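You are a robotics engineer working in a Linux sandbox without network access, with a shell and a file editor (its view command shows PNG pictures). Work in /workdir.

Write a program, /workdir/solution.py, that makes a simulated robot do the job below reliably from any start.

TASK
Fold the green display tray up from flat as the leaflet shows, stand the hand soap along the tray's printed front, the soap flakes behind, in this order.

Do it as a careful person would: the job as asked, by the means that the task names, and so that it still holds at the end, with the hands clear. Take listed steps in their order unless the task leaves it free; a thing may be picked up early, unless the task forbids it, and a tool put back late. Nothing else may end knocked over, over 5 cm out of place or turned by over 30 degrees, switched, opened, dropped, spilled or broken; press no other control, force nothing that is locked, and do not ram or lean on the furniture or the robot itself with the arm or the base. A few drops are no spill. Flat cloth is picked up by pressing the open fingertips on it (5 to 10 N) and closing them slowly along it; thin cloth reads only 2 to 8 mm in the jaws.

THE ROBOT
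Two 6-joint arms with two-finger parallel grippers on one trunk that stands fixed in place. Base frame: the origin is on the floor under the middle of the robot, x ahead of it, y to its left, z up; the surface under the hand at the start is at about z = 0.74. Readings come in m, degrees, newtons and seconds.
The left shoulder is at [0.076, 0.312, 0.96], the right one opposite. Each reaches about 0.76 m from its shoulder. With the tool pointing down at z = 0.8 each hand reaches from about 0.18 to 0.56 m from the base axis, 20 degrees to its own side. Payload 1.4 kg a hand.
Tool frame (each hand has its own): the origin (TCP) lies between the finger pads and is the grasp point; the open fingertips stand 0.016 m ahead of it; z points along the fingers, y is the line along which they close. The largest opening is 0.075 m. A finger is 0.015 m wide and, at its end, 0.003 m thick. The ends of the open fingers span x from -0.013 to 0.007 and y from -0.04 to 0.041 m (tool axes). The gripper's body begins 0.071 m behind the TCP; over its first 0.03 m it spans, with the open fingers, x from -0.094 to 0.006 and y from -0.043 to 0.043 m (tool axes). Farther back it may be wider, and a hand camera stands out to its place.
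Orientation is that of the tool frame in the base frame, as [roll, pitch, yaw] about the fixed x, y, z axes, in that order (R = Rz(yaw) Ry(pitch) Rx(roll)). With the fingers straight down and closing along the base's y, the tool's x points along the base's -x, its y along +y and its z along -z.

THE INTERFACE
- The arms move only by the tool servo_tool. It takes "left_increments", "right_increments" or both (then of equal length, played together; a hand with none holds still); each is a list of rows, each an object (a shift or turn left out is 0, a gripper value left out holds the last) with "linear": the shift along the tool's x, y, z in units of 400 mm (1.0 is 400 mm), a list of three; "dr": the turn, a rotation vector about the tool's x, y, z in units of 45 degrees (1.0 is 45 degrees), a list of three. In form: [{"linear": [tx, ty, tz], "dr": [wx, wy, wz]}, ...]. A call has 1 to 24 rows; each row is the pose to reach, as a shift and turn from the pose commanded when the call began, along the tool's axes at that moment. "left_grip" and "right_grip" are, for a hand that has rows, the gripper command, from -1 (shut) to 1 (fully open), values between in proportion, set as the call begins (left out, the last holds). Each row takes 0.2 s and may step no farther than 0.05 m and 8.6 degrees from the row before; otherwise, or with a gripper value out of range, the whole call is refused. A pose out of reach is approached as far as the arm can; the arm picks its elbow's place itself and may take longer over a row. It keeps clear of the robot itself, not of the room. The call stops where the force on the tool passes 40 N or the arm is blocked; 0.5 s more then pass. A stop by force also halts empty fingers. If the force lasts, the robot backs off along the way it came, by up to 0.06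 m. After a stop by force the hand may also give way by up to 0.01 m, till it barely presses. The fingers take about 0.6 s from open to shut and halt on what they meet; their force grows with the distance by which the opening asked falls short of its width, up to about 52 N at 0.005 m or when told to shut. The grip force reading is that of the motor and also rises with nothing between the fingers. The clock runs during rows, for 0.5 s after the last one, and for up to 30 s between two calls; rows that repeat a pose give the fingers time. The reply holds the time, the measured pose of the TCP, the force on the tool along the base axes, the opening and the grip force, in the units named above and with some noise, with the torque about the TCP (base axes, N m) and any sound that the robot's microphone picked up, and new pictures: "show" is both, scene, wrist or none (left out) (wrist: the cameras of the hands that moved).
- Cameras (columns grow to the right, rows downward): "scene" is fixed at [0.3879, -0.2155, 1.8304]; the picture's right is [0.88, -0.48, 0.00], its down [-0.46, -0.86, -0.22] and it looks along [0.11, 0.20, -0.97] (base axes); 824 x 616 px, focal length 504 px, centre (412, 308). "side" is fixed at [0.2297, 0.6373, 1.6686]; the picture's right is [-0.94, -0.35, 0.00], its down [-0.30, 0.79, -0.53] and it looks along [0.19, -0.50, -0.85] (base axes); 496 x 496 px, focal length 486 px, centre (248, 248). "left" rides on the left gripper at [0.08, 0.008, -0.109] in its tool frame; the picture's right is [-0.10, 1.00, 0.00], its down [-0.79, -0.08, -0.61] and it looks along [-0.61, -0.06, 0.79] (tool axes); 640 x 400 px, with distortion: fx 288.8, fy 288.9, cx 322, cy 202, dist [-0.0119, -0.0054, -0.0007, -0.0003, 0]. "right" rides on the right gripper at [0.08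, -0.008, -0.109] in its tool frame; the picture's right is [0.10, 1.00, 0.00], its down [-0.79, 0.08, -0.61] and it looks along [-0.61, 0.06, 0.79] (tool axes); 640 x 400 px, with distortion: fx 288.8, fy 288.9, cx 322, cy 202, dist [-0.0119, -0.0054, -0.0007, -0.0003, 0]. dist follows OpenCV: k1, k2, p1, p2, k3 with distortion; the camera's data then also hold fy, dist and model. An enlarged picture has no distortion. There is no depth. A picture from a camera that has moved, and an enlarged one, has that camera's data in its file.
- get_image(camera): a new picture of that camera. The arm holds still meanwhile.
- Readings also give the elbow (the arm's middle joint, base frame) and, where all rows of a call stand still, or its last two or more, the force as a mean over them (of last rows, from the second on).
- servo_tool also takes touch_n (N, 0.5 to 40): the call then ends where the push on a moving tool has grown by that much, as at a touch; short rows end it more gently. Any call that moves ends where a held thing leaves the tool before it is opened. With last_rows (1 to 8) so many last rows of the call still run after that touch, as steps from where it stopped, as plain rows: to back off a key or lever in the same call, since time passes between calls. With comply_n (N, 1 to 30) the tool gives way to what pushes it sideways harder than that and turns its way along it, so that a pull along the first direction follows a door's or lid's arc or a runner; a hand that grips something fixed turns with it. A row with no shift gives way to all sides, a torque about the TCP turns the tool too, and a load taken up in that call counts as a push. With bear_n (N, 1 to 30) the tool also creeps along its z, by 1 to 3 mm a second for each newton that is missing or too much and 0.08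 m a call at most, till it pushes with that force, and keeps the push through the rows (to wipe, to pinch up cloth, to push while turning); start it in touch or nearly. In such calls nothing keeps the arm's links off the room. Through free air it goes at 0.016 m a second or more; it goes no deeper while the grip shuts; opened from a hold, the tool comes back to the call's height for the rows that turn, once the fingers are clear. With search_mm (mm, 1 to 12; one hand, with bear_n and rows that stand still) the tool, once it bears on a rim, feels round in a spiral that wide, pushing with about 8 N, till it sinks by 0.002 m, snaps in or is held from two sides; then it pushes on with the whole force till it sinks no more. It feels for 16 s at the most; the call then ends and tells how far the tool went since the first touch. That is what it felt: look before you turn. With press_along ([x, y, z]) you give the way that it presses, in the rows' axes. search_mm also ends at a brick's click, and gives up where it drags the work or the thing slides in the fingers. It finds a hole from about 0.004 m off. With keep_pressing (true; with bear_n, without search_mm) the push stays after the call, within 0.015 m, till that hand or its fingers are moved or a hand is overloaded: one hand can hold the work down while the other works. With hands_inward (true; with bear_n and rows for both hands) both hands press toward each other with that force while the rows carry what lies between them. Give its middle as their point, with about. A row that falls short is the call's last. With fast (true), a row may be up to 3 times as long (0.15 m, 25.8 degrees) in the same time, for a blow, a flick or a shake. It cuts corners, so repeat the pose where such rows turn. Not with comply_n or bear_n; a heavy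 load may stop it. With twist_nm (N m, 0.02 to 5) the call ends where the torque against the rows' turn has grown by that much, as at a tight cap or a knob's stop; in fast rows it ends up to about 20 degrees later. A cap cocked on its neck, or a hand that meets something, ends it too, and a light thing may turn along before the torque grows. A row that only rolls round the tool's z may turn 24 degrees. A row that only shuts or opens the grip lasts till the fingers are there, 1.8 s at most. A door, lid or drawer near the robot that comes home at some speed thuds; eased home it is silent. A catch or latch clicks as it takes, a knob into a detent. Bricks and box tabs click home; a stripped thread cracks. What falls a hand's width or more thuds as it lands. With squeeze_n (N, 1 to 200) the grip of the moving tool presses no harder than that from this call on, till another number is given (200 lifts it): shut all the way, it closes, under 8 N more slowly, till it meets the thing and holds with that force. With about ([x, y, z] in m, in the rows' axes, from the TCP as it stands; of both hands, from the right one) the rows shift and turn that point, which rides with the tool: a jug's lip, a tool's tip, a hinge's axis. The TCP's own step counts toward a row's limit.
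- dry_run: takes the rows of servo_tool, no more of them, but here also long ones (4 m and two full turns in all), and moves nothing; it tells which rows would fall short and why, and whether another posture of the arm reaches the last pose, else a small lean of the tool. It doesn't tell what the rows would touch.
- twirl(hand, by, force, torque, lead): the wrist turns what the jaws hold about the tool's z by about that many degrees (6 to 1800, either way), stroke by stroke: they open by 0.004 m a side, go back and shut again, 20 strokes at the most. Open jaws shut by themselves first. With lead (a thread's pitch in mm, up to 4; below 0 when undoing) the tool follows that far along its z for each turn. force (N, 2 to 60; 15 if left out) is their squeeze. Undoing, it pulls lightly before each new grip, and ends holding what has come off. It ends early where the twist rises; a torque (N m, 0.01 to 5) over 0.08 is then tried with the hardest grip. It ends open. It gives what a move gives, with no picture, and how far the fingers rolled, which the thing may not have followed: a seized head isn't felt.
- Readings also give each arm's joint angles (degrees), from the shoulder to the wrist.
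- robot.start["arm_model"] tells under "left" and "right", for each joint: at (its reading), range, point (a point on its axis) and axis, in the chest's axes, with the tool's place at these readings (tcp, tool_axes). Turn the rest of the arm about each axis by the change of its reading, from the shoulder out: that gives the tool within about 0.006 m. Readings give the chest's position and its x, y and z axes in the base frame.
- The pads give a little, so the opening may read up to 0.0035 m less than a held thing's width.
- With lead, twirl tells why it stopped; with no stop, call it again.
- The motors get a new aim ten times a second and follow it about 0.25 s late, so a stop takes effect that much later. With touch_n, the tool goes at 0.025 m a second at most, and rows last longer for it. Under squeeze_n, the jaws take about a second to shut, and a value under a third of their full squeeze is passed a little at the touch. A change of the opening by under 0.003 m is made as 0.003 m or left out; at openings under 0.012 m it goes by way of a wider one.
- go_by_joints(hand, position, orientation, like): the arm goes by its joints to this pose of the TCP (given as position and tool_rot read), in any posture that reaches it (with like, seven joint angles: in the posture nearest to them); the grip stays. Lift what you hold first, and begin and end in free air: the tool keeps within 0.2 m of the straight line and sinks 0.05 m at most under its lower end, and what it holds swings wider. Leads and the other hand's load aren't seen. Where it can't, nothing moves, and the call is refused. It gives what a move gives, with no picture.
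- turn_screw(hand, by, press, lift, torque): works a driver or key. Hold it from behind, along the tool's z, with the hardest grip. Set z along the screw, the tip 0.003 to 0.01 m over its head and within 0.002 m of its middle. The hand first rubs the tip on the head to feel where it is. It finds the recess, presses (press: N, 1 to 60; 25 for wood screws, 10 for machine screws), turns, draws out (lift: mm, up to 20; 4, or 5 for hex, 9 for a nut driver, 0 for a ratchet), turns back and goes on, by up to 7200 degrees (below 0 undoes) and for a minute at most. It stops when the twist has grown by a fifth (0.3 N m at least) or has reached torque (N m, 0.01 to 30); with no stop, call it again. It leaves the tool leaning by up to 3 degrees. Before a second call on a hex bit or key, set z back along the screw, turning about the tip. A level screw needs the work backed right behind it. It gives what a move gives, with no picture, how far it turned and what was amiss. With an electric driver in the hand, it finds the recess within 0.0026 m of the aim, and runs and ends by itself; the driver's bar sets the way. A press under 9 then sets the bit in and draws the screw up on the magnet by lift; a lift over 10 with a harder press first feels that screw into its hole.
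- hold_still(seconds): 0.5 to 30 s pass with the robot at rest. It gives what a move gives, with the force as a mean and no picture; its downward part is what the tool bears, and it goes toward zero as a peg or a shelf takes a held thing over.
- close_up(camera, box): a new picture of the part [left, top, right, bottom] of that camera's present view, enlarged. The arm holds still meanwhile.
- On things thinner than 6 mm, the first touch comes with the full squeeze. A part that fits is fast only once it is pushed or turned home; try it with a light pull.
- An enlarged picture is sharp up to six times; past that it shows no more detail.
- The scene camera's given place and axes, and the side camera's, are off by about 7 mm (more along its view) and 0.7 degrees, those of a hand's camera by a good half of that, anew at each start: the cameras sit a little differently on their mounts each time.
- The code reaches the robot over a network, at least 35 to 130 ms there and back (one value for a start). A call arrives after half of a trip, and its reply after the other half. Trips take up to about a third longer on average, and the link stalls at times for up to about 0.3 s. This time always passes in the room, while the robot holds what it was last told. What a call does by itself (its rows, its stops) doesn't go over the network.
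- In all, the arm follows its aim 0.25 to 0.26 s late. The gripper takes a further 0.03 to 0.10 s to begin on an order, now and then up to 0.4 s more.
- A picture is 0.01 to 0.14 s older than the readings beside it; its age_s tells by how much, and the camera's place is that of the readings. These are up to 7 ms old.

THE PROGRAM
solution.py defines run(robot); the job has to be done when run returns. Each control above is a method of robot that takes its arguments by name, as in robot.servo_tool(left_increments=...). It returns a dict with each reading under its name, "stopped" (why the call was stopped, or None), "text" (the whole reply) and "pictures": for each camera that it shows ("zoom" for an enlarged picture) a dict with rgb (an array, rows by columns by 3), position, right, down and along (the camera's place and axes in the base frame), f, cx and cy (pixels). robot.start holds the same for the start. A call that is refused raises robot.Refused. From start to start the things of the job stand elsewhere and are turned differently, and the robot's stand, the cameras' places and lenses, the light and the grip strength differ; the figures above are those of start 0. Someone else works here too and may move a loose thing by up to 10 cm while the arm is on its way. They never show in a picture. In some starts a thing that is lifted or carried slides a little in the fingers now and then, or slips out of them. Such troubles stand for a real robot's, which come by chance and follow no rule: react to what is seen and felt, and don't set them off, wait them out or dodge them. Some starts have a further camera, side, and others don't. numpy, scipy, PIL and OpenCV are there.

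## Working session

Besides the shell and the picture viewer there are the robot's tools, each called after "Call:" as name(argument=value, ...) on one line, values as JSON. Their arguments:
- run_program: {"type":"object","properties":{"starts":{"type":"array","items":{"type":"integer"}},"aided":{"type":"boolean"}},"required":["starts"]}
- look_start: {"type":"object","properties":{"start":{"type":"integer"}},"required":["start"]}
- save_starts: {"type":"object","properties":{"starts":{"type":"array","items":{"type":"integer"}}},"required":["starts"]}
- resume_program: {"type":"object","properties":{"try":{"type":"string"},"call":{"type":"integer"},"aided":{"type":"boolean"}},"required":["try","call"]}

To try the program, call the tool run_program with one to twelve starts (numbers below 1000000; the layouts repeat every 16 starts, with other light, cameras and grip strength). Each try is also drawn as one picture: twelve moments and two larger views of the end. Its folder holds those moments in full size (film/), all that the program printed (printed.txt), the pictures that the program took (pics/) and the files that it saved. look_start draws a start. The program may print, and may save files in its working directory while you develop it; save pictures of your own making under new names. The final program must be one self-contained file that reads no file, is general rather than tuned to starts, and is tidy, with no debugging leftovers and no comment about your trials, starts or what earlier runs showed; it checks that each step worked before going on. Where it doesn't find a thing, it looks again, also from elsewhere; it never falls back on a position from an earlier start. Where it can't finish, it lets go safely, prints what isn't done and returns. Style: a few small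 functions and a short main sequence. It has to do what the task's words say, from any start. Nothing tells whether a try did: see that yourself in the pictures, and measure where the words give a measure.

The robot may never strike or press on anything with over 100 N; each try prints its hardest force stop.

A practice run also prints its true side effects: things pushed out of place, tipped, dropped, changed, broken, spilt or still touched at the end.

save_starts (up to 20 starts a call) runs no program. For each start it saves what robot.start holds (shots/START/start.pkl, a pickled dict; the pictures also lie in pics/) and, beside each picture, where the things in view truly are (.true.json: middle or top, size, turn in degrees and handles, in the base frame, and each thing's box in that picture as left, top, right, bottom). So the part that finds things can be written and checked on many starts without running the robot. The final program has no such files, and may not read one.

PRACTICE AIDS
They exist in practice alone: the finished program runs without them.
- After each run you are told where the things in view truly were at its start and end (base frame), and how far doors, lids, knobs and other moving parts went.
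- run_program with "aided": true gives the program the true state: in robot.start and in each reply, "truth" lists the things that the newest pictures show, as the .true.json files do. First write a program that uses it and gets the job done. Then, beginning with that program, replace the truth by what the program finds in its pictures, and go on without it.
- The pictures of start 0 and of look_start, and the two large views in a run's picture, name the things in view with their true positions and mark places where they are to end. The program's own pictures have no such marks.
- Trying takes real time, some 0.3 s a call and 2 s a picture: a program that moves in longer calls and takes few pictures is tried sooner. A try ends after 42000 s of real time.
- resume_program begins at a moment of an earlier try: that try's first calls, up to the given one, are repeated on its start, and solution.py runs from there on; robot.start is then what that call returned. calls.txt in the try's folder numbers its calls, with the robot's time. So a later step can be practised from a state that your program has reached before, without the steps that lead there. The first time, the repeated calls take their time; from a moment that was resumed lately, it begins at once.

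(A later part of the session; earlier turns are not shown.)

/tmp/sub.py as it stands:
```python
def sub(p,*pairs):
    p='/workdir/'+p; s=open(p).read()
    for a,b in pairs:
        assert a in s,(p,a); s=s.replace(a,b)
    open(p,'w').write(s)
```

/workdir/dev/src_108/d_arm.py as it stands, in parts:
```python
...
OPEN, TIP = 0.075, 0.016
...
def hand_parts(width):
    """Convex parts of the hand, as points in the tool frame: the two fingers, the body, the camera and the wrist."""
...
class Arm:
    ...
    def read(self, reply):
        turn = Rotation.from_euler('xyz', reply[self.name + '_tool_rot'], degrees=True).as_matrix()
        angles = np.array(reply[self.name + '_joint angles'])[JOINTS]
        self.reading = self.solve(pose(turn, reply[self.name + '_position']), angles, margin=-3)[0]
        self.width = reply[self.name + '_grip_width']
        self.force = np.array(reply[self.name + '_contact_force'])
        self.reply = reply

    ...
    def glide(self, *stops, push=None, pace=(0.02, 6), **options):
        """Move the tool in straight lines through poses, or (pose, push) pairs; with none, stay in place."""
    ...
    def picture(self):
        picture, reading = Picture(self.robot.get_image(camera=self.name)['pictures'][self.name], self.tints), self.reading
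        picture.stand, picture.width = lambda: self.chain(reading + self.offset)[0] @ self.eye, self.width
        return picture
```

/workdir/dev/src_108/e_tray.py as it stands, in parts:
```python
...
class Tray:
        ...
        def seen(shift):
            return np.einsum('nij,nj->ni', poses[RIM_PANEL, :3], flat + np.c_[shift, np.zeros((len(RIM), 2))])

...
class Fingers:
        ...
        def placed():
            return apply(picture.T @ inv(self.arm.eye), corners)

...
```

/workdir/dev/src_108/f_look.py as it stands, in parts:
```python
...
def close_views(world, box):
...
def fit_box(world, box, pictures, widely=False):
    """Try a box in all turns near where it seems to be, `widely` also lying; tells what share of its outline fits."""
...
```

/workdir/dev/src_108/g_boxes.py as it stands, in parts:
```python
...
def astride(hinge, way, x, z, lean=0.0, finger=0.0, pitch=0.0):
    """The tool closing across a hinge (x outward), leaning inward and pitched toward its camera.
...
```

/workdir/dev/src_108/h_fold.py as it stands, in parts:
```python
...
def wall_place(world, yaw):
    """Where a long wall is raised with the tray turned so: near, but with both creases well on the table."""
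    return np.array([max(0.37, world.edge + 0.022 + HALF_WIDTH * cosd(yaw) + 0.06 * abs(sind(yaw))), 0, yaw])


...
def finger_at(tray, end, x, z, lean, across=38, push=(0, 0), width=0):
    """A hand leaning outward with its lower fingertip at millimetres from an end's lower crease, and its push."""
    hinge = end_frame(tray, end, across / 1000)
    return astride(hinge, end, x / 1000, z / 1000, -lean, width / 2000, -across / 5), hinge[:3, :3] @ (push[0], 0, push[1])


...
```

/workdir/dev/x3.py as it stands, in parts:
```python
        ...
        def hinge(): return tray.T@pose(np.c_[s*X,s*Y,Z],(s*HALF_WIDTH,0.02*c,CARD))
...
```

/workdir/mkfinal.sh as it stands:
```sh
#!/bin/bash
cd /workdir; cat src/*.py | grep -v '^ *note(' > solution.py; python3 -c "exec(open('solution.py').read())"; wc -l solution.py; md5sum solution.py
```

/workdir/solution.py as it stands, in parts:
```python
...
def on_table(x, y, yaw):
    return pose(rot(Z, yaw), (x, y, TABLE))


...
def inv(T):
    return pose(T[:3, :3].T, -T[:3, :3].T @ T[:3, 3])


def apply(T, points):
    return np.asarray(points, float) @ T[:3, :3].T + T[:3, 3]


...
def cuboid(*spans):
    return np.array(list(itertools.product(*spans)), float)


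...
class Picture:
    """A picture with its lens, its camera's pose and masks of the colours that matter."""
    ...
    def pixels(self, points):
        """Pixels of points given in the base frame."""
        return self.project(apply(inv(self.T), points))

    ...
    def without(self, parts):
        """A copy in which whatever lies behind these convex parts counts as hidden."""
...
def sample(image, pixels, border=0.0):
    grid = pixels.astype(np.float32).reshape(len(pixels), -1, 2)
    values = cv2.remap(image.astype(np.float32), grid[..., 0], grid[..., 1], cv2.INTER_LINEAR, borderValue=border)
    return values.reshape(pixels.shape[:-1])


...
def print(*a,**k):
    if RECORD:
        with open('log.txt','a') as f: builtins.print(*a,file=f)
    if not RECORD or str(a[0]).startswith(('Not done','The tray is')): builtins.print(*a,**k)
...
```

```bash
cd /workdir && cat src/h_fold.py
```

```text
# ---------------------------------------------------------------- making room

def wall_place(world, yaw):
    """Where a long wall is raised with the tray turned so: near, but with both creases well on the table."""
    return np.array([max(0.37, world.edge + 0.022 + HALF_WIDTH * cosd(yaw) + 0.06 * abs(sind(yaw))), 0, yaw])


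def end_place(world):
    return np.array([max(0.38, world.edge + 0.075), 0, 0])


def free_of_work(world, route):
    """How far each spot of the table is from where the tray goes along a route and the hands work on it."""
    tray, taken = world.tray, np.zeros(GRID.shape[:2], np.uint8)
    outline = apply(inv(tray.T), tray.corners()) * (1.15, 1.08, 1)
    places = [tray.place, *route]
    areas = [np.vstack([apply(on_table(*(a + (b - a) * s)), outline) for s in (k / 4, k / 4 + 0.25)])
             for a, b in zip(places, places[1:]) for k in range(4)]
    areas += [apply(on_table(*place), cuboid((-0.19, 0.19), (-0.2, 0.2), [0])) for place in route]
    areas += [apply(on_table(*route[-1]), np.r_[cuboid((-0.12, 0.15), (-0.45, 0.45), [0]), cuboid([0.22], (-0.33, 0.33), [0])])]
    for area in areas:
        cv2.fillConvexPoly(taken, cv2.convexHull(np.c_[cells(area)[::-1]].astype(np.int32)), 1)
    return depth_in(1 - taken)


def standing_walls(tray):
    return [side for side in (-1, 1) if tray['wall', side] > 60]


def ready(world, *route):
    """Make room for the work at some places; tells whether the tray stands at the first, else moves it there."""
    tray, free = world.tray, free_of_work(world, route)
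    while in_the_way := [box for box in world.boxes if free[cells(box.corners())].min() == 0]:
        if not any(move_aside(world, box, free - 0.01) for box in sorted(in_the_way, key=lambda box: box.T[0, 3])):
            raise Trouble('the boxes cannot be moved out of the way')
    if (np.abs(tray.place - route[0]) < ((0.015, 0.025, 4) if len(route) == 1 else (0.02, 0.025, 8))).all():
        return True
    if standing_walls(tray):
        pull_by_wall(world, route[0])
    else:
        drag(world, route[0])


def approach(world, arm, T, grip):
    arm.go(T, grip=grip)
    peek(world, [arm], world.tray)


def pin(arm, T, force):
    arm.settle(raised(T, 0.015), 0.002)
    arm.glide(T, (T, -force * Z), pace=(0.005, 6))


def unpin(arm, height):
    T = arm.target
    arm.glide((T, 0), (raised(T, height), 0))


def drag(world, goal):
    """Press two fingertips on the flat blank and slide it to a goal; this cannot turn it."""
    tray, sides = world.tray, sorted(SIGNS, key=lambda side: -side * (world.tray.place[2] + goal[2]))
    for pitch, side in itertools.product((0, 10, 20), sides):
        arm, touch = world.arms[side], astride(pose(rot(Z, 90), (-0.02, 0.04 * side, 0)), 1, 0, CARD, 0, 0, pitch)
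        if can_reach(arm, [tray.T @ touch, raised(tray.T @ touch, 0.08), on_table(*goal) @ touch]):
            break
    else:
        raise Trouble('the tray is out of reach')
    arm.other.travel(ASIDE)
    approach(world, arm, raised(tray.T @ touch, 0.08), grip=OPEN)
    pin(arm, tray.T @ touch, 12)
    pull = (on_table(*goal) - tray.T)[:3, 3]
    arm.glide(on_table(*goal) @ touch, push=-12 * Z + 5.5 * pull / max(np.linalg.norm(pull), 0.02), pace=(0.01, 4))
    tray.place = goal.copy()
    unpin(arm, 0.06)


# ---------------------------------------------------------------- the long walls

PIN = -0.0085   # how far outward of a crease the card is pinned while that crease is bent


def sprung_back(angle):
    """The angle at which a crease comes to rest after it was bent this far."""
    return 0.7 * (angle - 13)


def stroke(arm, hinge, way, span, top):
    """Pin the card with one fingertip, catch the flap's edge with the other and rock the hand to bend the crease."""
    gap, inward = span + 0.005, -4 * hinge[:3, 0]

    def at(lean, width=gap, x=PIN):
        return astride(hinge, way, x, 0, lean, -width / 2)

    level = at(-2, OPEN, -0.012)
    arm.glide(raised(level, 0.012), grip=OPEN)
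    arm.settle(within=0.002)
    arm.contact = np.array([0, -way * 0.018, TIP])
    arm.glide(level, (level, -6 * Z), pace=(0.004, 6))
    arm.glide(at((-2, -2.7, -1.4)[arm.slips % 3]), hold=4, grip=gap, squeeze_n=30)
    arm.glide(push=inward - 26 * Z)
    arm.glide(hold=5, grip=0.04, squeeze_n=17)
    arm.glide(at(top / 4), (at(top / 2), inward - 22 * Z), (at(top), inward - 18 * Z), pace=(0.02, 2))
    arm.slips = arm.slips + 1 if arm.width < 0.042 else 0
    arm.robot.hold_still(seconds=5)
    arm.glide(at(0.65 * top), pace=(0.02, 4), hold=0)
    arm.glide(at(8, OPEN, -0.012), push=-14 * Z, pace=(0.02, 4), grip=OPEN, squeeze_n=200)
    arm.glide((level, -3 * Z), (raised(level, 0.012), 0))
    arm.contact = TIP * Z


def most_lean(arm, at, limit):
    """The largest lean, up to a limit of either sign, for which the arm reaches at(lean) clear of the trunk."""
    return next((lean for lean in np.linspace(limit, 0, 11) if can_reach(arm, [at(lean)])), 0)


def wall_hinge(arm, side):
    """Where an arm works on a wall's crease, in the tray frame, and the way that keeps its camera outside."""
    return pose(np.c_[side * X, side * Y, Z], (side * HALF_WIDTH, 0.06 * arm.side, CARD)), arm.side * side


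def grip_wall(arm, hinge, way, angle, lean):
    """Slip a finger under a wall that has begun to rise and shut the hand on its faces; tells at what radius."""
    edge = WALL * np.array([cosd(angle), sind(angle)])
    depth = min(0.018, edge[1] / cosd(lean))
    x, z = edge + depth * np.array([sind(lean), -cosd(lean)])
    near = min(0.03, depth * cosd(angle - lean) / sind(angle - lean) + 0.008)
    under = astride(hinge, way, x + 0.012, z, lean, 0.025)
    arm.glide(under @ pose(p=-(depth + 0.012) * Z), grip=0.05)
    arm.settle(within=0.002)
    arm.glide(under, pace=(0.008, 6))
    arm.glide(astride(hinge, way, x + 0.002, z, lean, near / 2), grip=near, hold=2)
    arm.glide(hold=4, grip=0, squeeze_n=45)
    if not 0.001 < arm.width < 0.008:
        raise Trouble('a wall was not gripped')
    return WALL - depth


def let_wall_go(arm):
    arm.glide(arm.T, push=0, grip=0.05, squeeze_n=200, hold=2)
    arm.glide(arm.target @ pose(p=-0.04 * Z))


def pull_by_wall(world, goal):
    """Pinch a standing wall and slide and turn the tray to a goal."""
    tray, sides = world.tray, sorted(SIGNS, key=lambda side: -side * (world.tray.place[2] + goal[2]))
    for side, wall in itertools.product(sides, standing_walls(tray)):
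        arm = world.arms[side]
        frame, way = wall_hinge(arm, wall)
        hold = astride(frame, way, 0, WALL - 0.018)
        poses = [tray.T @ hold, raised(tray.T @ hold, 0.06)]
        if can_reach(arm, poses, world.boxes, 0.05) and can_reach(arm, [on_table(*goal) @ hold]):
            break
    else:
        raise Trouble('the tray is out of reach')
    arm.other.travel(ASIDE)
    approach(world, arm, raised(tray.T @ hold, 0.06), grip=OPEN)
    grip_wall(arm, tray.T @ frame, way, tray['wall', wall], 0)
    arm.glide(tray.T @ hold, on_table(*goal) @ hold, push=-2 * Z, pace=(0.01, 4))
    tray.place = goal.copy()
    let_wall_go(arm)


def wall_is_up(tray, side):
    return tray['wall', side] > (70 if max(tray['ear', side, end] for end in SIGNS) > EAR_IN else 78)


def rocking_room(arm, tray, side):
    """How far a hand can rock inward over a wall's crease."""
    frame, way = wall_hinge(arm, side)
    if arm.solve(astride(tray.T @ frame, way, -0.009, 0.012, -2, -OPEN / 2), NEUTRAL, 80)[1] > 0.001:
        return 0
    return most_lean(arm, lambda lean: astride(tray.T @ frame, way, PIN, 0, lean, -WALL / 2), 45)


def raise_wall(world):
    """Bend the handier long wall up till a finger fits under it; then pinch it and roll it well past upright."""
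    tray = world.tray
    place = wall_place(world, np.copysign(30 + 250 * max(world.edge - 0.26, 0), tray.place[2]))  # aslant, for room to lean
    first = [] if standing_walls(tray) else [wall_place(world, tray.place[2])]
    if not ready(world, *first, place, end_place(world)):
        return
    arm = world.arms[np.sign(place[2])]
    side = max((side for side in (-1, 1) if not wall_is_up(tray, side)),
               key=lambda side: max(tray['wall', side], 10) + min(rocking_room(arm, tray, side), 40))
    angle, (frame, way) = tray['wall', side], wall_hinge(arm, side)
    out = most_lean(arm, lambda lean: astride(tray.T @ frame, way, 0.065, 0.03, lean, 0.025), -20)
    arm.other.travel(ASIDE)
    approach(world, arm, astride(tray.T @ frame, way, 0.02, 0.075), grip=OPEN)
    top = rocking_room(arm, tray, side)
    if angle - out < (50 if sprung_back(angle + top) > angle + 4 else 40):
        tray.hoped = {('wall', side): max(sprung_back(angle + top), angle + 4)}
        return stroke(arm, tray.T @ frame, way, WALL, top)
    tray.hoped, out = {('wall', side): 84}, max(out, min(0, angle - 55))
    radius = grip_wall(arm, tray.T @ frame, way, angle, out)

    def at(lean):
        return astride(tray.T @ frame, way, -radius * sind(lean), radius * cosd(lean), lean)

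    arm.glide(at(out), push=-4 * Z, hold=3)
    tray.place = place
    top = most_lean(arm, at, 50 if angle < 65 else 55)
    arm.glide(at(out), push=-2 * Z)
    arm.glide(*map(at, np.linspace(out, top, 9)), push=-9 * Z, pace=(0.01, 7))
    arm.robot.hold_still(seconds=15)
    arm.glide(*map(at, np.linspace(top, -3, 9)), push=-3 * Z)
    let_wall_go(arm)


# ---------------------------------------------------------------- the ears and the ends

EAR_IN = 65     # degrees from which an ear counts as folded


def end_frame(tray, end, across, along=HALF_LENGTH, z=0.0):
    return tray.T @ pose(np.c_[end * Y, -end * X, Z], (across, end * along, z))


def hold_floor(world, end, back, force):
    """Pin the floor with the other hand's shut fingers, `back` from the middle and leaning away from an end."""
    def at(z):
        return astride(end_frame(world.tray, end, -0.02, -back), end, 0, z, 25)

    arm = world.arms[-end]
    arm.other.travel(ASIDE)
    approach(world, arm, at(0.09), grip=0)
    pin(arm, at(CARD), force)
    return arm


def fold_ear(world, arm, side, end):
    """Sweep an ear inward with one finger and pinch it flat against its wall."""
    tray = world.tray

    def at(x, y, z=0.026, width=0.045):
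        hinge = tray.T @ pose(np.c_[side * X, side * Y, Z], (side * HALF_WIDTH, end * y, 0))
        return astride(hinge, side * end, WALL * cosd(tray['wall', side]) + x, z, 0, -width / 2, 38)

    arm.go(at(0.022, 0.15, 0.065), 0.1 if abs(arm.T[1, 3] - tray.place[1]) < 0.2 else CLEAR, grip=0.045)
    arm.settle(within=0.003)
    out, tray.hoped['ear', side, end] = WALL * cosd(tray['wall', side]), 88
    arm.glide(at(0.022, 0.15), at(-0.012, 0.15), at(-0.027, 0.132), at(-0.03, 0.105), at(-0.024, 0.072), pace=(0.01, 6))
    arm.glide(at(-out, 0.072, width=0), hold=5, grip=0, squeeze_n=25)
    note('  ear', arm.width)
    pinched = arm.width
    arm.glide(at(-out - 0.068, 0.072, width=0.068), grip=0.068, squeeze_n=200, pace=(0.012, 6))
    arm.glide(raised(arm.target, 0.05))
    if pinched < 0.005:
        raise Trouble('an ear was missed')


def fold_ears(world, end):
    if ready(world, end_place(world)):
        holder = hold_floor(world, end, 0.045, 13)
        for side in SIGNS[::-1]:
            if world.tray['ear', side, end] < EAR_IN:
                fold_ear(world, holder.other, side, end)
        unpin(holder, 0.07)


def close_end(world, end):
    """Crease an end flap till a finger fits under it; then roll it over the ears and lock it."""
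    tray, arm = world.tray, world.arms[end]
    if not ready(world, end_place(world)):
        return
    flat = tray.faces()[1 + FLAPS.index(('inner', end)), :, 2].max() < TABLE + 0.012
    holder = hold_floor(world, end, 0.038 if flat else 0.01, 16)
    if flat:
        hinge = end_frame(tray, end, -0.003, INNER_HINGE, CARD)
        arm.go(astride(hinge, end, 0.02, 0.04), grip=OPEN)
        top = most_lean(arm, lambda lean: astride(hinge, end, PIN, 0, lean, -WALL / 2), 40 - max(tray['inner', end], 0))
        tray.hoped = {('inner', end): sprung_back(tray['inner', end] + top)}
        stroke(arm, hinge, end, FLAP_END - INNER_HINGE, top)
        unpin(holder, 0.07)
    else:
        tray.hoped = {(crease, end): 90 for crease in ('outer', 'top', 'inner')}
        tray.hoped |= {flap: 89 for side in SIGNS for flap in (('wall', side), ('ear', side, end))}
        tray.pressed.discard(end)
        tray.clicks.pop(end, None)
        arm.clicks = holder.clicks = 0
        curled = tray['outer', end] > 30 and tray['top', end] + tray['inner', end] > 50
        (shove_end if curled else roll_end)(arm, tray, end)
        lock_end(holder, tray, end)


def finger_at(tray, end, x, z, lean, across=38, push=(0, 0), width=0):
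    """A hand leaning outward with its lower fingertip at millimetres from an end's lower crease, and its push."""
    hinge = end_frame(tray, end, across / 1000)
    return astride(hinge, end, x / 1000, z / 1000, -lean, width / 2000, -across / 5), hinge[:3, :3] @ (push[0], 0, push[1])


def roll_end(arm, tray, end):
    """Plough under an end flap, carry it up and over, and stay pressing on its top."""
    def through(*points, pace):
        arm.glide(*[finger_at(tray, end, *point) for point in points], pace=(pace, 6))

    edge = 1000 * apply(inv(end_frame(tray, end, 0)), tray.faces()[1 + FLAPS.index(('inner', end)), 2:4]).mean(0)
    radius = np.clip(edge[0] - 0.42 * edge[2] - 4, 62, 96)      # the finger's back then just meets the flap's edge
    arc = [(r * cosd(turn), r * sind(turn), lean, across)
           for turn, share, lean, across in ((15, 0.9, 44, 0), (35, 0.6, 46, 12), (60, 0.2, 54, 25))
           for r in [80 + (radius - 80) * share]]
    arm.go(finger_at(tray, end, 128, 30, 44, 0)[0], grip=0)
    arm.settle(within=0.002)
    through((125, 3, 44, 0, (0, -1.5)), (radius, 3, 44, 0, (-3, -1.5)), pace=0.008)
    through(*arc, (3, 80, 65, 38, (-2, 0)), pace=0.01)
    through((-12, 76, 72, 38, (-4, -2)), (-19, 66, 72, 38, (-4, -7)), (-15, 54, 72, 38, (-3, -16)), pace=0.005)


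def shove_end(arm, tray, end):
    """Push a flap that has sprung back curled upright with one finger, and stay pressing on its top with the other."""
    def at(x, z, lean, push=(0, 0)):
        return finger_at(tray, end, x, z, lean, 38, push, 36)

    arm.go(at(95, 35, 55)[0], grip=0.036)
    arm.settle(within=0.002)
    arm.glide(at(45, 30, 62), at(15, 37, 68, (-2, 0)), at(1, 37, 68, (-3, 0)), pace=(0.008, 6))
    arm.glide(at(1, 22, 68, (-3, -12)), pace=(0.005, 6))


def lock_end(arm, tray, end):
    """Pinch the inner wall to the outer, little by little, till its tabs find their slots; the other hand presses them home."""
    hinge, presser = end_frame(tray, end, -0.02), arm.other

    def at(x, z, width, lean=0):
        return astride(hinge, end, x / 1000, z / 1000, lean, width / 2000, 35)

    def press(force):
        presser.glide(finger_at(tray, end, -13, 54, 72, 38, (-3, -force)), hold=2)

    def tuck():
        arm.glide(at(20, 85, 54, 12), pace=(0.015, 6), grip=0.054)
        arm.settle(within=0.002)
        arm.glide(at(20, 50, 54, 4), at(19, 32, 54), pace=(0.008, 6))
        for x, z, width in ((6, 26, 39), (3, 18, 30), (2, 14, 23), (1.5, 12, 18)):
            arm.glide(at(x, z, width), grip=width / 1000, pace=(0.004, 6), hold=2)
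            if arm.lag[2] > 0.016:
                arm.glide((arm.target, -8 * Z), (arm.target, 0))
        note('  pinch', (1000 * arm.lag).round(), arm.width)
        return arm.width < 0.021 and arm.lag[2] < 0.02

    unpin(arm, 0.07)
    arm.glide(at(-15, 100, 54, 14), pace=(0.015, 6), grip=0.054)
    presser.glide(push=hinge[:3, :3] @ (-3, 0, -10))
    if presser.lag[2] < -0.018 or not (tuck() or tuck()):
        raise Trouble('an end was not tucked in')
    if presser.width > 0.005:
        presser.glide(finger_at(tray, end, 20, 45, 72, width=36), finger_at(tray, end, 20, 70, 72))
        presser.glide(finger_at(tray, end, -13, 68, 72), grip=0, hold=3)
    press(7)
    for force, width in itertools.product((16, 22), np.arange(12.2, 5, -0.8)):
        arm.glide(at(1.5, 12, 10), grip=width / 1000, hold=4)
        press(force)
        tray.clicks[end] = arm.clicks + presser.clicks
        arm.glide(grip=0.017, hold=1)
        if arm.clicks + presser.clicks:
            break
    press(22)
    tray.clicks[end] = arm.clicks + presser.clicks
    note('  lock', force, round(width, 1), tray.clicks[end])
    presser.glide(finger_at(tray, end, -13, 62, 72), finger_at(tray, end, 10, 80, 65), finger_at(tray, end, 70, 110, 45))
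    arm.glide(at(20, 16, 75), grip=OPEN, squeeze_n=200, hold=2)
    arm.glide(at(20, 85, 75, 8))


def press_home(world, end):
    """Press on the inner edge of a closed end's top, so that its tabs go all the way in."""
    def at(z):
        return astride(end_frame(tray, end, 0, HALF_LENGTH - 0.0055) @ pose(rot(Z, -90)), 1, 0, z)

    tray, arm = world.tray, world.arms[end]
    if ready(world, end_place(world)):
        approach(world, arm, at(0.13), grip=OPEN)
        arm.glide(at(0.08), grip=0)
        pin(arm, at(WALL + 0.004), 24)
        unpin(arm, 0.05)
        tray.pressed.add(end)
```

```bash
cd /workdir && awk 'length>120 {print FILENAME":"FNR": "$0}' src/*.py; cat dev/sub.py; grep -n "note(" src/*.py | grep -v '^[^:]*:[0-9]*: *note(' 
```

```text
src/d_arm.py:243:         picture, reading = Picture(self.robot.get_image(camera=self.name)['pictures'][self.name], self.tints), self.reading
src/e_tray.py:62:     """A box's size as it stands or lies, and the pose of its middle, which rides with its holder (a hand or the tray)."""
src/e_tray.py:117:         finger = np.median(sample(picture.light, picture.pixels(placed()[[1, n + 1]] * 0.6 + placed()[[8, n + 8]] * 0.4)))
src/f_look.py:139:         own = [picture.without(apply(picture.T @ inv(arm.eye), part) for part in hand_parts(OPEN)[:3]) for picture in own]
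src/f_look.py:226:     """How often a box's colour shows at points in it (at shares of its height from its middle), and how often they are seen."""
src/f_look.py:266:             if fit_box(world, box, pictures) < 0.75 and fit_box(world, box, close_views(world, box) or pictures, True) < 0.7:
src/g_boxes.py:272:     """While the other hand watches, lower the held box well clear of its neighbours and the walls; then push it up to them."""
src/h_fold.py:22:     areas += [apply(on_table(*route[-1]), np.r_[cuboid((-0.12, 0.15), (-0.45, 0.45), [0]), cuboid([0.22], (-0.33, 0.33), [0])])]
src/h_fold.py:180:     place = wall_place(world, np.copysign(30 + 250 * max(world.edge - 0.26, 0), tray.place[2]))  # aslant, for room to lean
src/h_fold.py:290:     return astride(hinge, end, x / 1000, z / 1000, -lean, width / 2000, -across / 5), hinge[:3, :3] @ (push[0], 0, push[1])
src/h_fold.py:322:     """Pinch the inner wall to the outer, little by little, till its tabs find their slots; the other hand presses them home."""
src/h_fold.py:361:     presser.glide(finger_at(tray, end, -13, 62, 72), finger_at(tray, end, 10, 80, 65), finger_at(tray, end, 70, 110, 45))
def sub(p,*pairs):
    p='/workdir/'+p; s=open(p).read()
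    for a,b in pairs:
        assert a in s,(p,a); s=s.replace(a,b)
    open(p,'w').write(s)
```

```bash
cd /workdir && cp -r src dev/src_109 && python3 - <<'EOF'
import sys; sys.path.insert(0,'dev')
from sub import sub
sub('src/d_arm.py',("""        picture, reading = Picture(self.robot.get_image(camera=self.name)['pictures'][self.name], self.tints), self.reading
""","""        picture = Picture(self.robot.get_image(camera=self.name)['pictures'][self.name], self.tints)
        reading = self.reading
"""))
sub('src/e_tray.py',('''"""A box's size as it stands or lies, and the pose of its middle, which rides with its holder (a hand or the tray)."""''',
 '''"""A box's size as it stands or lies, and the pose of its middle, which rides with a hand or the tray."""'''),
("""        finger = np.median(sample(picture.light, picture.pixels(placed()[[1, n + 1]] * 0.6 + placed()[[8, n + 8]] * 0.4)))
""","""        middles = placed()[[1, n + 1]] * 0.6 + placed()[[8, n + 8]] * 0.4
        finger = np.median(sample(picture.light, picture.pixels(middles)))
"""))
sub('src/f_look.py',("""        own = [picture.without(apply(picture.T @ inv(arm.eye), part) for part in hand_parts(OPEN)[:3]) for picture in own]
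""","""        hand = hand_parts(OPEN)[:3]
        own = [picture.without(apply(picture.T @ inv(arm.eye), part) for part in hand) for picture in own]
"""),
('''"""How often a box's colour shows at points in it (at shares of its height from its middle), and how often they are seen."""''',
 '''"""How often points in a box, at shares of its height from its middle, show its colour, and are seen at all."""'''),
("""            if fit_box(world, box, pictures) < 0.75 and fit_box(world, box, close_views(world, box) or pictures, True) < 0.7:
                world.boxes.remove(box)
""","""            doubtful = fit_box(world, box, pictures) < 0.75
            if doubtful and fit_box(world, box, close_views(world, box) or pictures, widely=True) < 0.7:
                world.boxes.remove(box)
"""))
sub('src/g_boxes.py',('''"""While the other hand watches, lower the held box well clear of its neighbours and the walls; then push it up to them."""''',
 '''"""With the other hand watching, lower the held box clear of its neighbours and the walls; push it up to them."""'''))
sub('src/h_fold.py',("""    areas += [apply(on_table(*route[-1]), np.r_[cuboid((-0.12, 0.15), (-0.45, 0.45), [0]), cuboid([0.22], (-0.33, 0.33), [0])])]
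""","""    past_the_ends = np.r_[cuboid((-0.12, 0.15), (-0.45, 0.45), [0]), cuboid([0.22], (-0.33, 0.33), [0])]
    areas += [apply(on_table(*route[-1]), past_the_ends)]
"""),
("""    place = wall_place(world, np.copysign(30 + 250 * max(world.edge - 0.26, 0), tray.place[2]))  # aslant, for room to lean
""","""    slant = 30 + 250 * max(world.edge - 0.26, 0)    # gives the hand room to lean
    place = wall_place(world, np.copysign(slant, tray.place[2]))
"""),
("""    return astride(hinge, end, x / 1000, z / 1000, -lean, width / 2000, -across / 5), hinge[:3, :3] @ (push[0], 0, push[1])
""","""    T = astride(hinge, end, x / 1000, z / 1000, -lean, width / 2000, -across / 5)
    return T, hinge[:3, :3] @ (push[0], 0, push[1])
"""),
('''"""Pinch the inner wall to the outer, little by little, till its tabs find their slots; the other hand presses them home."""''',
 '''"""Pinch the inner wall to the outer, bit by bit, till its tabs find their slots; the other hand presses on top."""'''),
("""    presser.glide(finger_at(tray, end, -13, 62, 72), finger_at(tray, end, 10, 80, 65), finger_at(tray, end, 70, 110, 45))
""","""    presser.glide(*[finger_at(tray, end, *point) for point in ((-13, 62, 72), (10, 80, 65), (70, 110, 45))])
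"""))
EOF
awk 'length>120 {print FILENAME":"FNR": "$0}' src/*.py; ./mkfinal.sh; grep -n "note\|truth\|open(" solution.py | head; python3 - <<'EOF'
import ast,re,collections
src=open('/workdir/solution.py').read()
t=ast.parse(src)
names=collections.Counter()
for n in ast.walk(t):
    if isinstance(n,ast.Name) and isinstance(n.ctx,ast.Load): names[n.id]+=1
    if isinstance(n,ast.Attribute) and isinstance(n.ctx,ast.Load): names[n.attr]+=1
for n in ast.walk(t):
    if isinstance(n,(ast.FunctionDef,ast.ClassDef)) and names[n.name]==0: print('unused def',n.name)
    if isinstance(n,ast.Name) and isinstance(n.ctx,ast.Store) and names[n.id]==0: print('unused name',n.id,n.lineno)
    if isinstance(n,ast.Attribute) and isinstance(n.ctx,ast.Store) and names[n.attr]==0: print('unused attr',n.attr,n.lineno)
# per-function unused locals
for f in ast.walk(t):
    if isinstance(f,ast.FunctionDef):
        st={n.id for n in ast.walk(f) if isinstance(n,ast.Name) and isinstance(n.ctx,ast.Store)}|{a.arg for a in f.args.args}
        ld={n.id for n in ast.walk(f) if isinstance(n,ast.Name) and isinstance(n.ctx,ast.Load)}
        u=st-ld-{'_','self'}
        if u: print(f.name,u)
EOF
```

```text
1876 solution.py
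8c69e6317bd7a19f3150c8f2628e39a2  solution.py
unused def run
unused def __init__
unused def __init__
unused name DOWN 382
unused def __init__
unused def __init__
unused def __getitem__
unused def __init__
unused def __init__
unused def __init__
unused def __init__
unused name _ 1082
unused name _ 1095
unused name _ 1280
unused name _ 1852
unused name _ 180
unused name _ 241
unused name _ 327
unused name _ 438
unused name _ 602
unused name _ 1036
unused name _ 1237
unused name _ 144
unused name _ 414
unused name _ 442
unused name _ 1056
unused name _ 967
unused name _ 1873
unused name _ 308
unused name _ 1864
unused name _ 323
unused name _ 554
unused name _ 334
unused name _ 1024
unused name _ 1029
```

```bash
cd /workdir && sed -i '/^DOWN = np.diag/d' src/d_arm.py && ./mkfinal.sh && cp solution.py keep/final_110.py && cp -r src dev/src_110 && sed -n 376,386p solution.py
```

```text
1875 solution.py
b5b561789d2450934c4fd504be9ee0e2  solution.py
        return at[first] * (1 - share) + at[second] * share
    return points, normals


# ---------------------------------------------------------------- the arms

OPEN, TIP = 0.075, 0.016
CLEAR = 0.19    # height of the tool over the table at which it passes over the boxes
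JOINTS = [0, 1, 3, 4, 5, 6]
NEUTRAL, ASIDE = np.array([(0.0, 20, 82, 78, 90, 0), (-75, 20, 82, 78, 90, 0)])
STIFFNESS = np.radians([70, 70, 70, 10, 10, 10])    # N m for each degree that a joint trails its command
```

Call:
run_program(starts=[200,201,202,203,204,205,206,207,208,209,210,211])

```text
start 200: the program ran to its end; ended at 1805 s after 826 calls; force stops 0; side effects: none; picture: runs/110_start200/film.png
truly, at the start (base frame, m): green display tray middle [0.489, -0.07, 0.741], turned 89.0 degrees; hand soap box middle [0.328, 0.37, 0.78], turned -32.0 degrees; hand soap box middle [0.494, 0.279, 0.78], turned -84.0 degrees; hand soap box middle [0.339, 0.166, 0.78], turned -36.0 degrees; soap flakes box middle [0.318, -0.257, 0.802], turned 5.0 degrees; soap flakes box middle [0.495, -0.41, 0.802], turned -109.0 degrees; green display tray right back ear middle [0.405, 0.064, 0.741], turned to 0.0 degrees (shut 90.0, open 0.0); green display tray right inner wall middle [0.493, 0.125, 0.741], turned to 0.0 degrees (shut 90.0, open 0.0); green display tray right wall top middle [0.492, 0.095, 0.741], turned to 0.0 degrees (shut 90.0, open 0.0); green display tray right outer wall middle [0.492, 0.065, 0.741], turned to 0.0 degrees (shut 90.0, open 0.0); green display tray back wall middle [0.401, -0.068, 0.741], turned to 0.0 degrees (shut 90.0, open 0.0); green display tray left back ear middle [0.4, -0.2, 0.741], turned to 0.0 degrees (shut 90.0, open 0.0); green display tray left outer wall middle [0.486, -0.204, 0.741], turned to 0.0 degrees (shut 90.0, open 0.0); green display tray left wall top middle [0.486, -0.234, 0.741], turned to 0.0 degrees (shut 90.0, open 0.0); green display tray right front ear middle [0.578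, 0.061, 0.741], turned to 0.0 degrees (shut 90.0, open 0.0); green display tray left inner wall middle [0.485, -0.264, 0.741], turned to 0.0 degrees (shut 90.0, open 0.0)
truly, at the end (base frame, m): green display tray middle [0.376, -0.022, 0.741], turned 87.0 degrees; hand soap box middle [0.405, -0.091, 0.783], turned -94.0 degrees; hand soap box middle [0.413, 0.039, 0.783], turned 86.0 degrees; hand soap box middle [0.409, -0.028, 0.783], turned -94.0 degrees; soap flakes box middle [0.343, -0.071, 0.805], turned 86.0 degrees; soap flakes box middle [0.358, 0.028, 0.805], turned -94.0 degrees; green display tray right wall top middle [0.382, 0.083, 0.794], turned to 89.9 degrees (shut 90.0, open 0.0); green display tray left wall top middle [0.37, -0.127, 0.795], turned to 86.5 degrees (shut 90.0, open 0.0); green display tray right outer wall middle [0.382, 0.086, 0.768], turned to 89.5 degrees (shut 90.0, open 0.0); green display tray right back ear middle [0.348, 0.085, 0.767], turned to 89.5 degrees (shut 90.0, open 0.0); green display tray left outer wall middle [0.369, -0.13, 0.768], turned to 89.5 degrees (shut 90.0, open 0.0); green display tray left back ear middle [0.335, -0.125, 0.767], turned to 89.5 degrees (shut 90.0, open 0.0); green display tray right inner wall middle [0.382, 0.079, 0.768], turned to 89.3 degrees (shut 90.0, open 0.0); green display tray left inner wall middle [0.37, -0.123, 0.769], turned to 92.7 degrees (shut 90.0, open 0.0); green display tray right front ear middle [0.416, 0.081, 0.767], turned to 89.5 degrees (shut 90.0, open 0.0); green display tray left front ear middle [0.404, -0.129, 0.767], turned to 89.5 degrees (shut 90.0, open 0.0)
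truly, parts that move: green display tray right back ear turns from 90 (shut) to 0 (open) degrees: 0 at the start, -3.7 to 171.9 on the way, 89.5 at the end; green display tray right inner wall turns from 90 (shut) to 0 (open) degrees: 0 at the start, -0.1 to 108.8 on the way, 89.3 at the end; green display tray right wall top turns from 90 (shut) to 0 (open) degrees: 0 at the start, -0.3 to 90.3 on the way, 89.9 at the end; green display tray right outer wall turns from 90 (shut) to 0 (open) degrees: 0 at the start, -0.1 to 89.9 on the way, 89.5 at the end; green display tray back wall turns from 90 (shut) to 0 (open) degrees: 0 at the start, 0 to 137.4 on the way, 89.9 at the end; green display tray left back ear turns from 90 (shut) to 0 (open) degrees: 0 at the start, -3.7 to 172 on the way, 89.5 at the end; green display tray left outer wall turns from 90 (shut) to 0 (open) degrees: 0 at the start, -0.1 to 90.5 on the way, 89.5 at the end; green display tray left wall top turns from 90 (shut) to 0 (open) degrees: 0 at the start, -0.8 to 87.8 on the way, 86.5 at the end
The tray is folded and filled.

start 201: the program ran to its end; ended at 1733 s after 786 calls; force stops 0; side effects: none; picture: runs/110_start201/film.png
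truly, at the start (base frame, m): green display tray middle [0.363, 0.035, 0.741], turned -83.0 degrees; hand soap box middle [0.301, 0.449, 0.78], turned 45.0 degrees; hand soap box middle [0.436, 0.372, 0.78], turned 161.0 degrees; hand soap box middle [0.543, 0.295, 0.78], turned -22.0 degrees; soap flakes box middle [0.421, -0.271, 0.802], turned 110.0 degrees; soap flakes box middle [0.526, -0.168, 0.802], turned -174.0 degrees; green display tray left wall top middle [0.344, 0.198, 0.741], turned to 0.0 degrees (shut 90.0, open 0.0); green display tray left inner wall middle [0.341, 0.227, 0.741], turned to 0.0 degrees (shut 90.0, open 0.0); green display tray left outer wall middle [0.348, 0.169, 0.741], turned to 0.0 degrees (shut 90.0, open 0.0); green display tray right front ear middle [0.293, -0.107, 0.741], turned to 0.0 degrees (shut 90.0, open 0.0); green display tray left front ear middle [0.262, 0.156, 0.741], turned to 0.0 degrees (shut 90.0, open 0.0); green display tray right outer wall middle [0.379, -0.1, 0.741], turned to 0.0 degrees (shut 90.0, open 0.0); green display tray right wall top middle [0.383, -0.129, 0.741], turned to 0.0 degrees (shut 90.0, open 0.0); green display tray left back ear middle [0.434, 0.176, 0.741], turned to 0.0 degrees (shut 90.0, open 0.0); green display tray right inner wall middle [0.386, -0.158, 0.741], turned to 0.0 degrees (shut 90.0, open 0.0); green display tray front wall middle [0.276, 0.024, 0.741], turned to 0.0 degrees (shut 90.0, open 0.0)
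truly, at the end (base frame, m): green display tray middle [0.378, 0.005, 0.741], turned -90.0 degrees; hand soap box middle [0.345, 0.0, 0.783], turned -90.0 degrees; hand soap box middle [0.345, -0.062, 0.783], turned 90.0 degrees; hand soap box middle [0.344, 0.072, 0.783], turned -90.0 degrees; soap flakes box middle [0.409, 0.057, 0.805], turned 89.0 degrees; soap flakes box middle [0.407, -0.04, 0.805], turned -90.0 degrees; green display tray right wall top middle [0.378, -0.101, 0.795], turned to 87.9 degrees (shut 90.0, open 0.0); green display tray left wall top middle [0.378, 0.11, 0.794], turned to 92.9 degrees (shut 90.0, open 0.0); green display tray right outer wall middle [0.378, -0.104, 0.768], turned to 89.5 degrees (shut 90.0, open 0.0); green display tray right inner wall middle [0.378, -0.097, 0.769], turned to 91.4 degrees (shut 90.0, open 0.0); green display tray right back ear middle [0.413, -0.1, 0.767], turned to 89.5 degrees (shut 90.0, open 0.0); green display tray left front ear middle [0.344, 0.11, 0.767], turned to 89.5 degrees (shut 90.0, open 0.0); green display tray left outer wall middle [0.378, 0.113, 0.768], turned to 89.5 degrees (shut 90.0, open 0.0); green display tray left inner wall middle [0.378, 0.106, 0.768], turned to 86.4 degrees (shut 90.0, open 0.0); green display tray left back ear middle [0.413, 0.11, 0.767], turned to 89.5 degrees (shut 90.0, open 0.0); green display tray front wall middle [0.317, 0.005, 0.768], turned to 89.9 degrees (shut 90.0, open 0.0)
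truly, parts that move: green display tray left wall top turns from 90 (shut) to 0 (open) degrees: 0 at the start, -0.2 to 94.3 on the way, 92.9 at the end; green display tray left inner wall turns from 90 (shut) to 0 (open) degrees: 0 at the start, 0 to 108.5 on the way, 86.4 at the end; green display tray left outer wall turns from 90 (shut) to 0 (open) degrees: 0 at the start, -0.1 to 90 on the way, 89.5 at the end; green display tray right front ear turns from 90 (shut) to 0 (open) degrees: 0 at the start, -4.3 to 172 on the way, 89.5 at the end; green display tray left front ear turns from 90 (shut) to 0 (open) degrees: 0 at the start, -4.3 to 172 on the way, 89.5 at the end; green display tray right outer wall turns from 90 (shut) to 0 (open) degrees: 0 at the start, -0.1 to 90.6 on the way, 89.5 at the end; green display tray right wall top turns from 90 (shut) to 0 (open) degrees: 0 at the start, -0.2 to 89.2 on the way, 87.9 at the end; green display tray left back ear turns from 90 (shut) to 0 (open) degrees: 0 at the start, -7.6 to 172 on the way, 89.5 at the end
The tray is folded and filled.

start 202: the program ran to its end; ended at 1825 s after 846 calls; force stops 1, the hardest at 40 N; side effects: none; picture: runs/110_start202/film.png
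truly, at the start (base frame, m): green display tray middle [0.355, 0.002, 0.741], turned 105.0 degrees; hand soap box middle [0.447, 0.438, 0.78], turned -80.0 degrees; hand soap box middle [0.263, 0.311, 0.78], turned 17.0 degrees; hand soap box middle [0.411, 0.234, 0.78], turned 113.0 degrees; soap flakes box middle [0.563, -0.036, 0.802], turned 62.0 degrees; soap flakes box middle [0.332, -0.319, 0.802], turned -144.0 degrees; green display tray right inner wall middle [0.306, 0.19, 0.741], turned to 0.0 degrees (shut 90.0, open 0.0); green display tray right wall top middle [0.313, 0.161, 0.741], turned to 0.0 degrees (shut 90.0, open 0.0); green display tray right outer wall middle [0.321, 0.133, 0.741], turned to 0.0 degrees (shut 90.0, open 0.0); green display tray right front ear middle [0.405, 0.152, 0.741], turned to 0.0 degrees (shut 90.0, open 0.0); green display tray right back ear middle [0.238, 0.107, 0.741], turned to 0.0 degrees (shut 90.0, open 0.0); green display tray front wall middle [0.44, 0.025, 0.741], turned to 0.0 degrees (shut 90.0, open 0.0); green display tray back wall middle [0.27, -0.021, 0.741], turned to 0.0 degrees (shut 90.0, open 0.0); green display tray left inner wall middle [0.405, -0.186, 0.741], turned to 0.0 degrees (shut 90.0, open 0.0); green display tray left wall top middle [0.397, -0.157, 0.741], turned to 0.0 degrees (shut 90.0, open 0.0); green display tray left back ear middle [0.305, -0.148, 0.741], turned to 0.0 degrees (shut 90.0, open 0.0)
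truly, at the end (base frame, m): green display tray middle [0.378, -0.012, 0.741], turned 85.0 degrees; hand soap box middle [0.417, 0.047, 0.783], turned 84.0 degrees; hand soap box middle [0.404, -0.082, 0.783], turned -96.0 degrees; hand soap box middle [0.411, -0.02, 0.783], turned 84.0 degrees; soap flakes box middle [0.347, -0.06, 0.805], turned 85.0 degrees; soap flakes box middle [0.357, 0.039, 0.805], turned -96.0 degrees; green display tray left wall top middle [0.369, -0.117, 0.794], turned to 94.9 degrees (shut 90.0, open 0.0); green display tray right wall top middle [0.388, 0.093, 0.794], turned to 93.6 degrees (shut 90.0, open 0.0); green display tray left outer wall middle [0.368, -0.12, 0.768], turned to 89.5 degrees (shut 90.0, open 0.0); green display tray left back ear middle [0.334, -0.113, 0.767], turned to 89.5 degrees (shut 90.0, open 0.0); green display tray left inner wall middle [0.369, -0.113, 0.768], turned to 84.3 degrees (shut 90.0, open 0.0); green display tray right back ear middle [0.354, 0.096, 0.767], turned to 89.5 degrees (shut 90.0, open 0.0); green display tray left front ear middle [0.403, -0.12, 0.767], turned to 89.5 degrees (shut 90.0, open 0.0); green display tray right outer wall middle [0.388, 0.096, 0.768], turned to 89.5 degrees (shut 90.0, open 0.0); green display tray right inner wall middle [0.388, 0.089, 0.768], turned to 85.6 degrees (shut 90.0, open 0.0); green display tray right front ear middle [0.423, 0.089, 0.767], turned to 89.5 degrees (shut 90.0, open 0.0)
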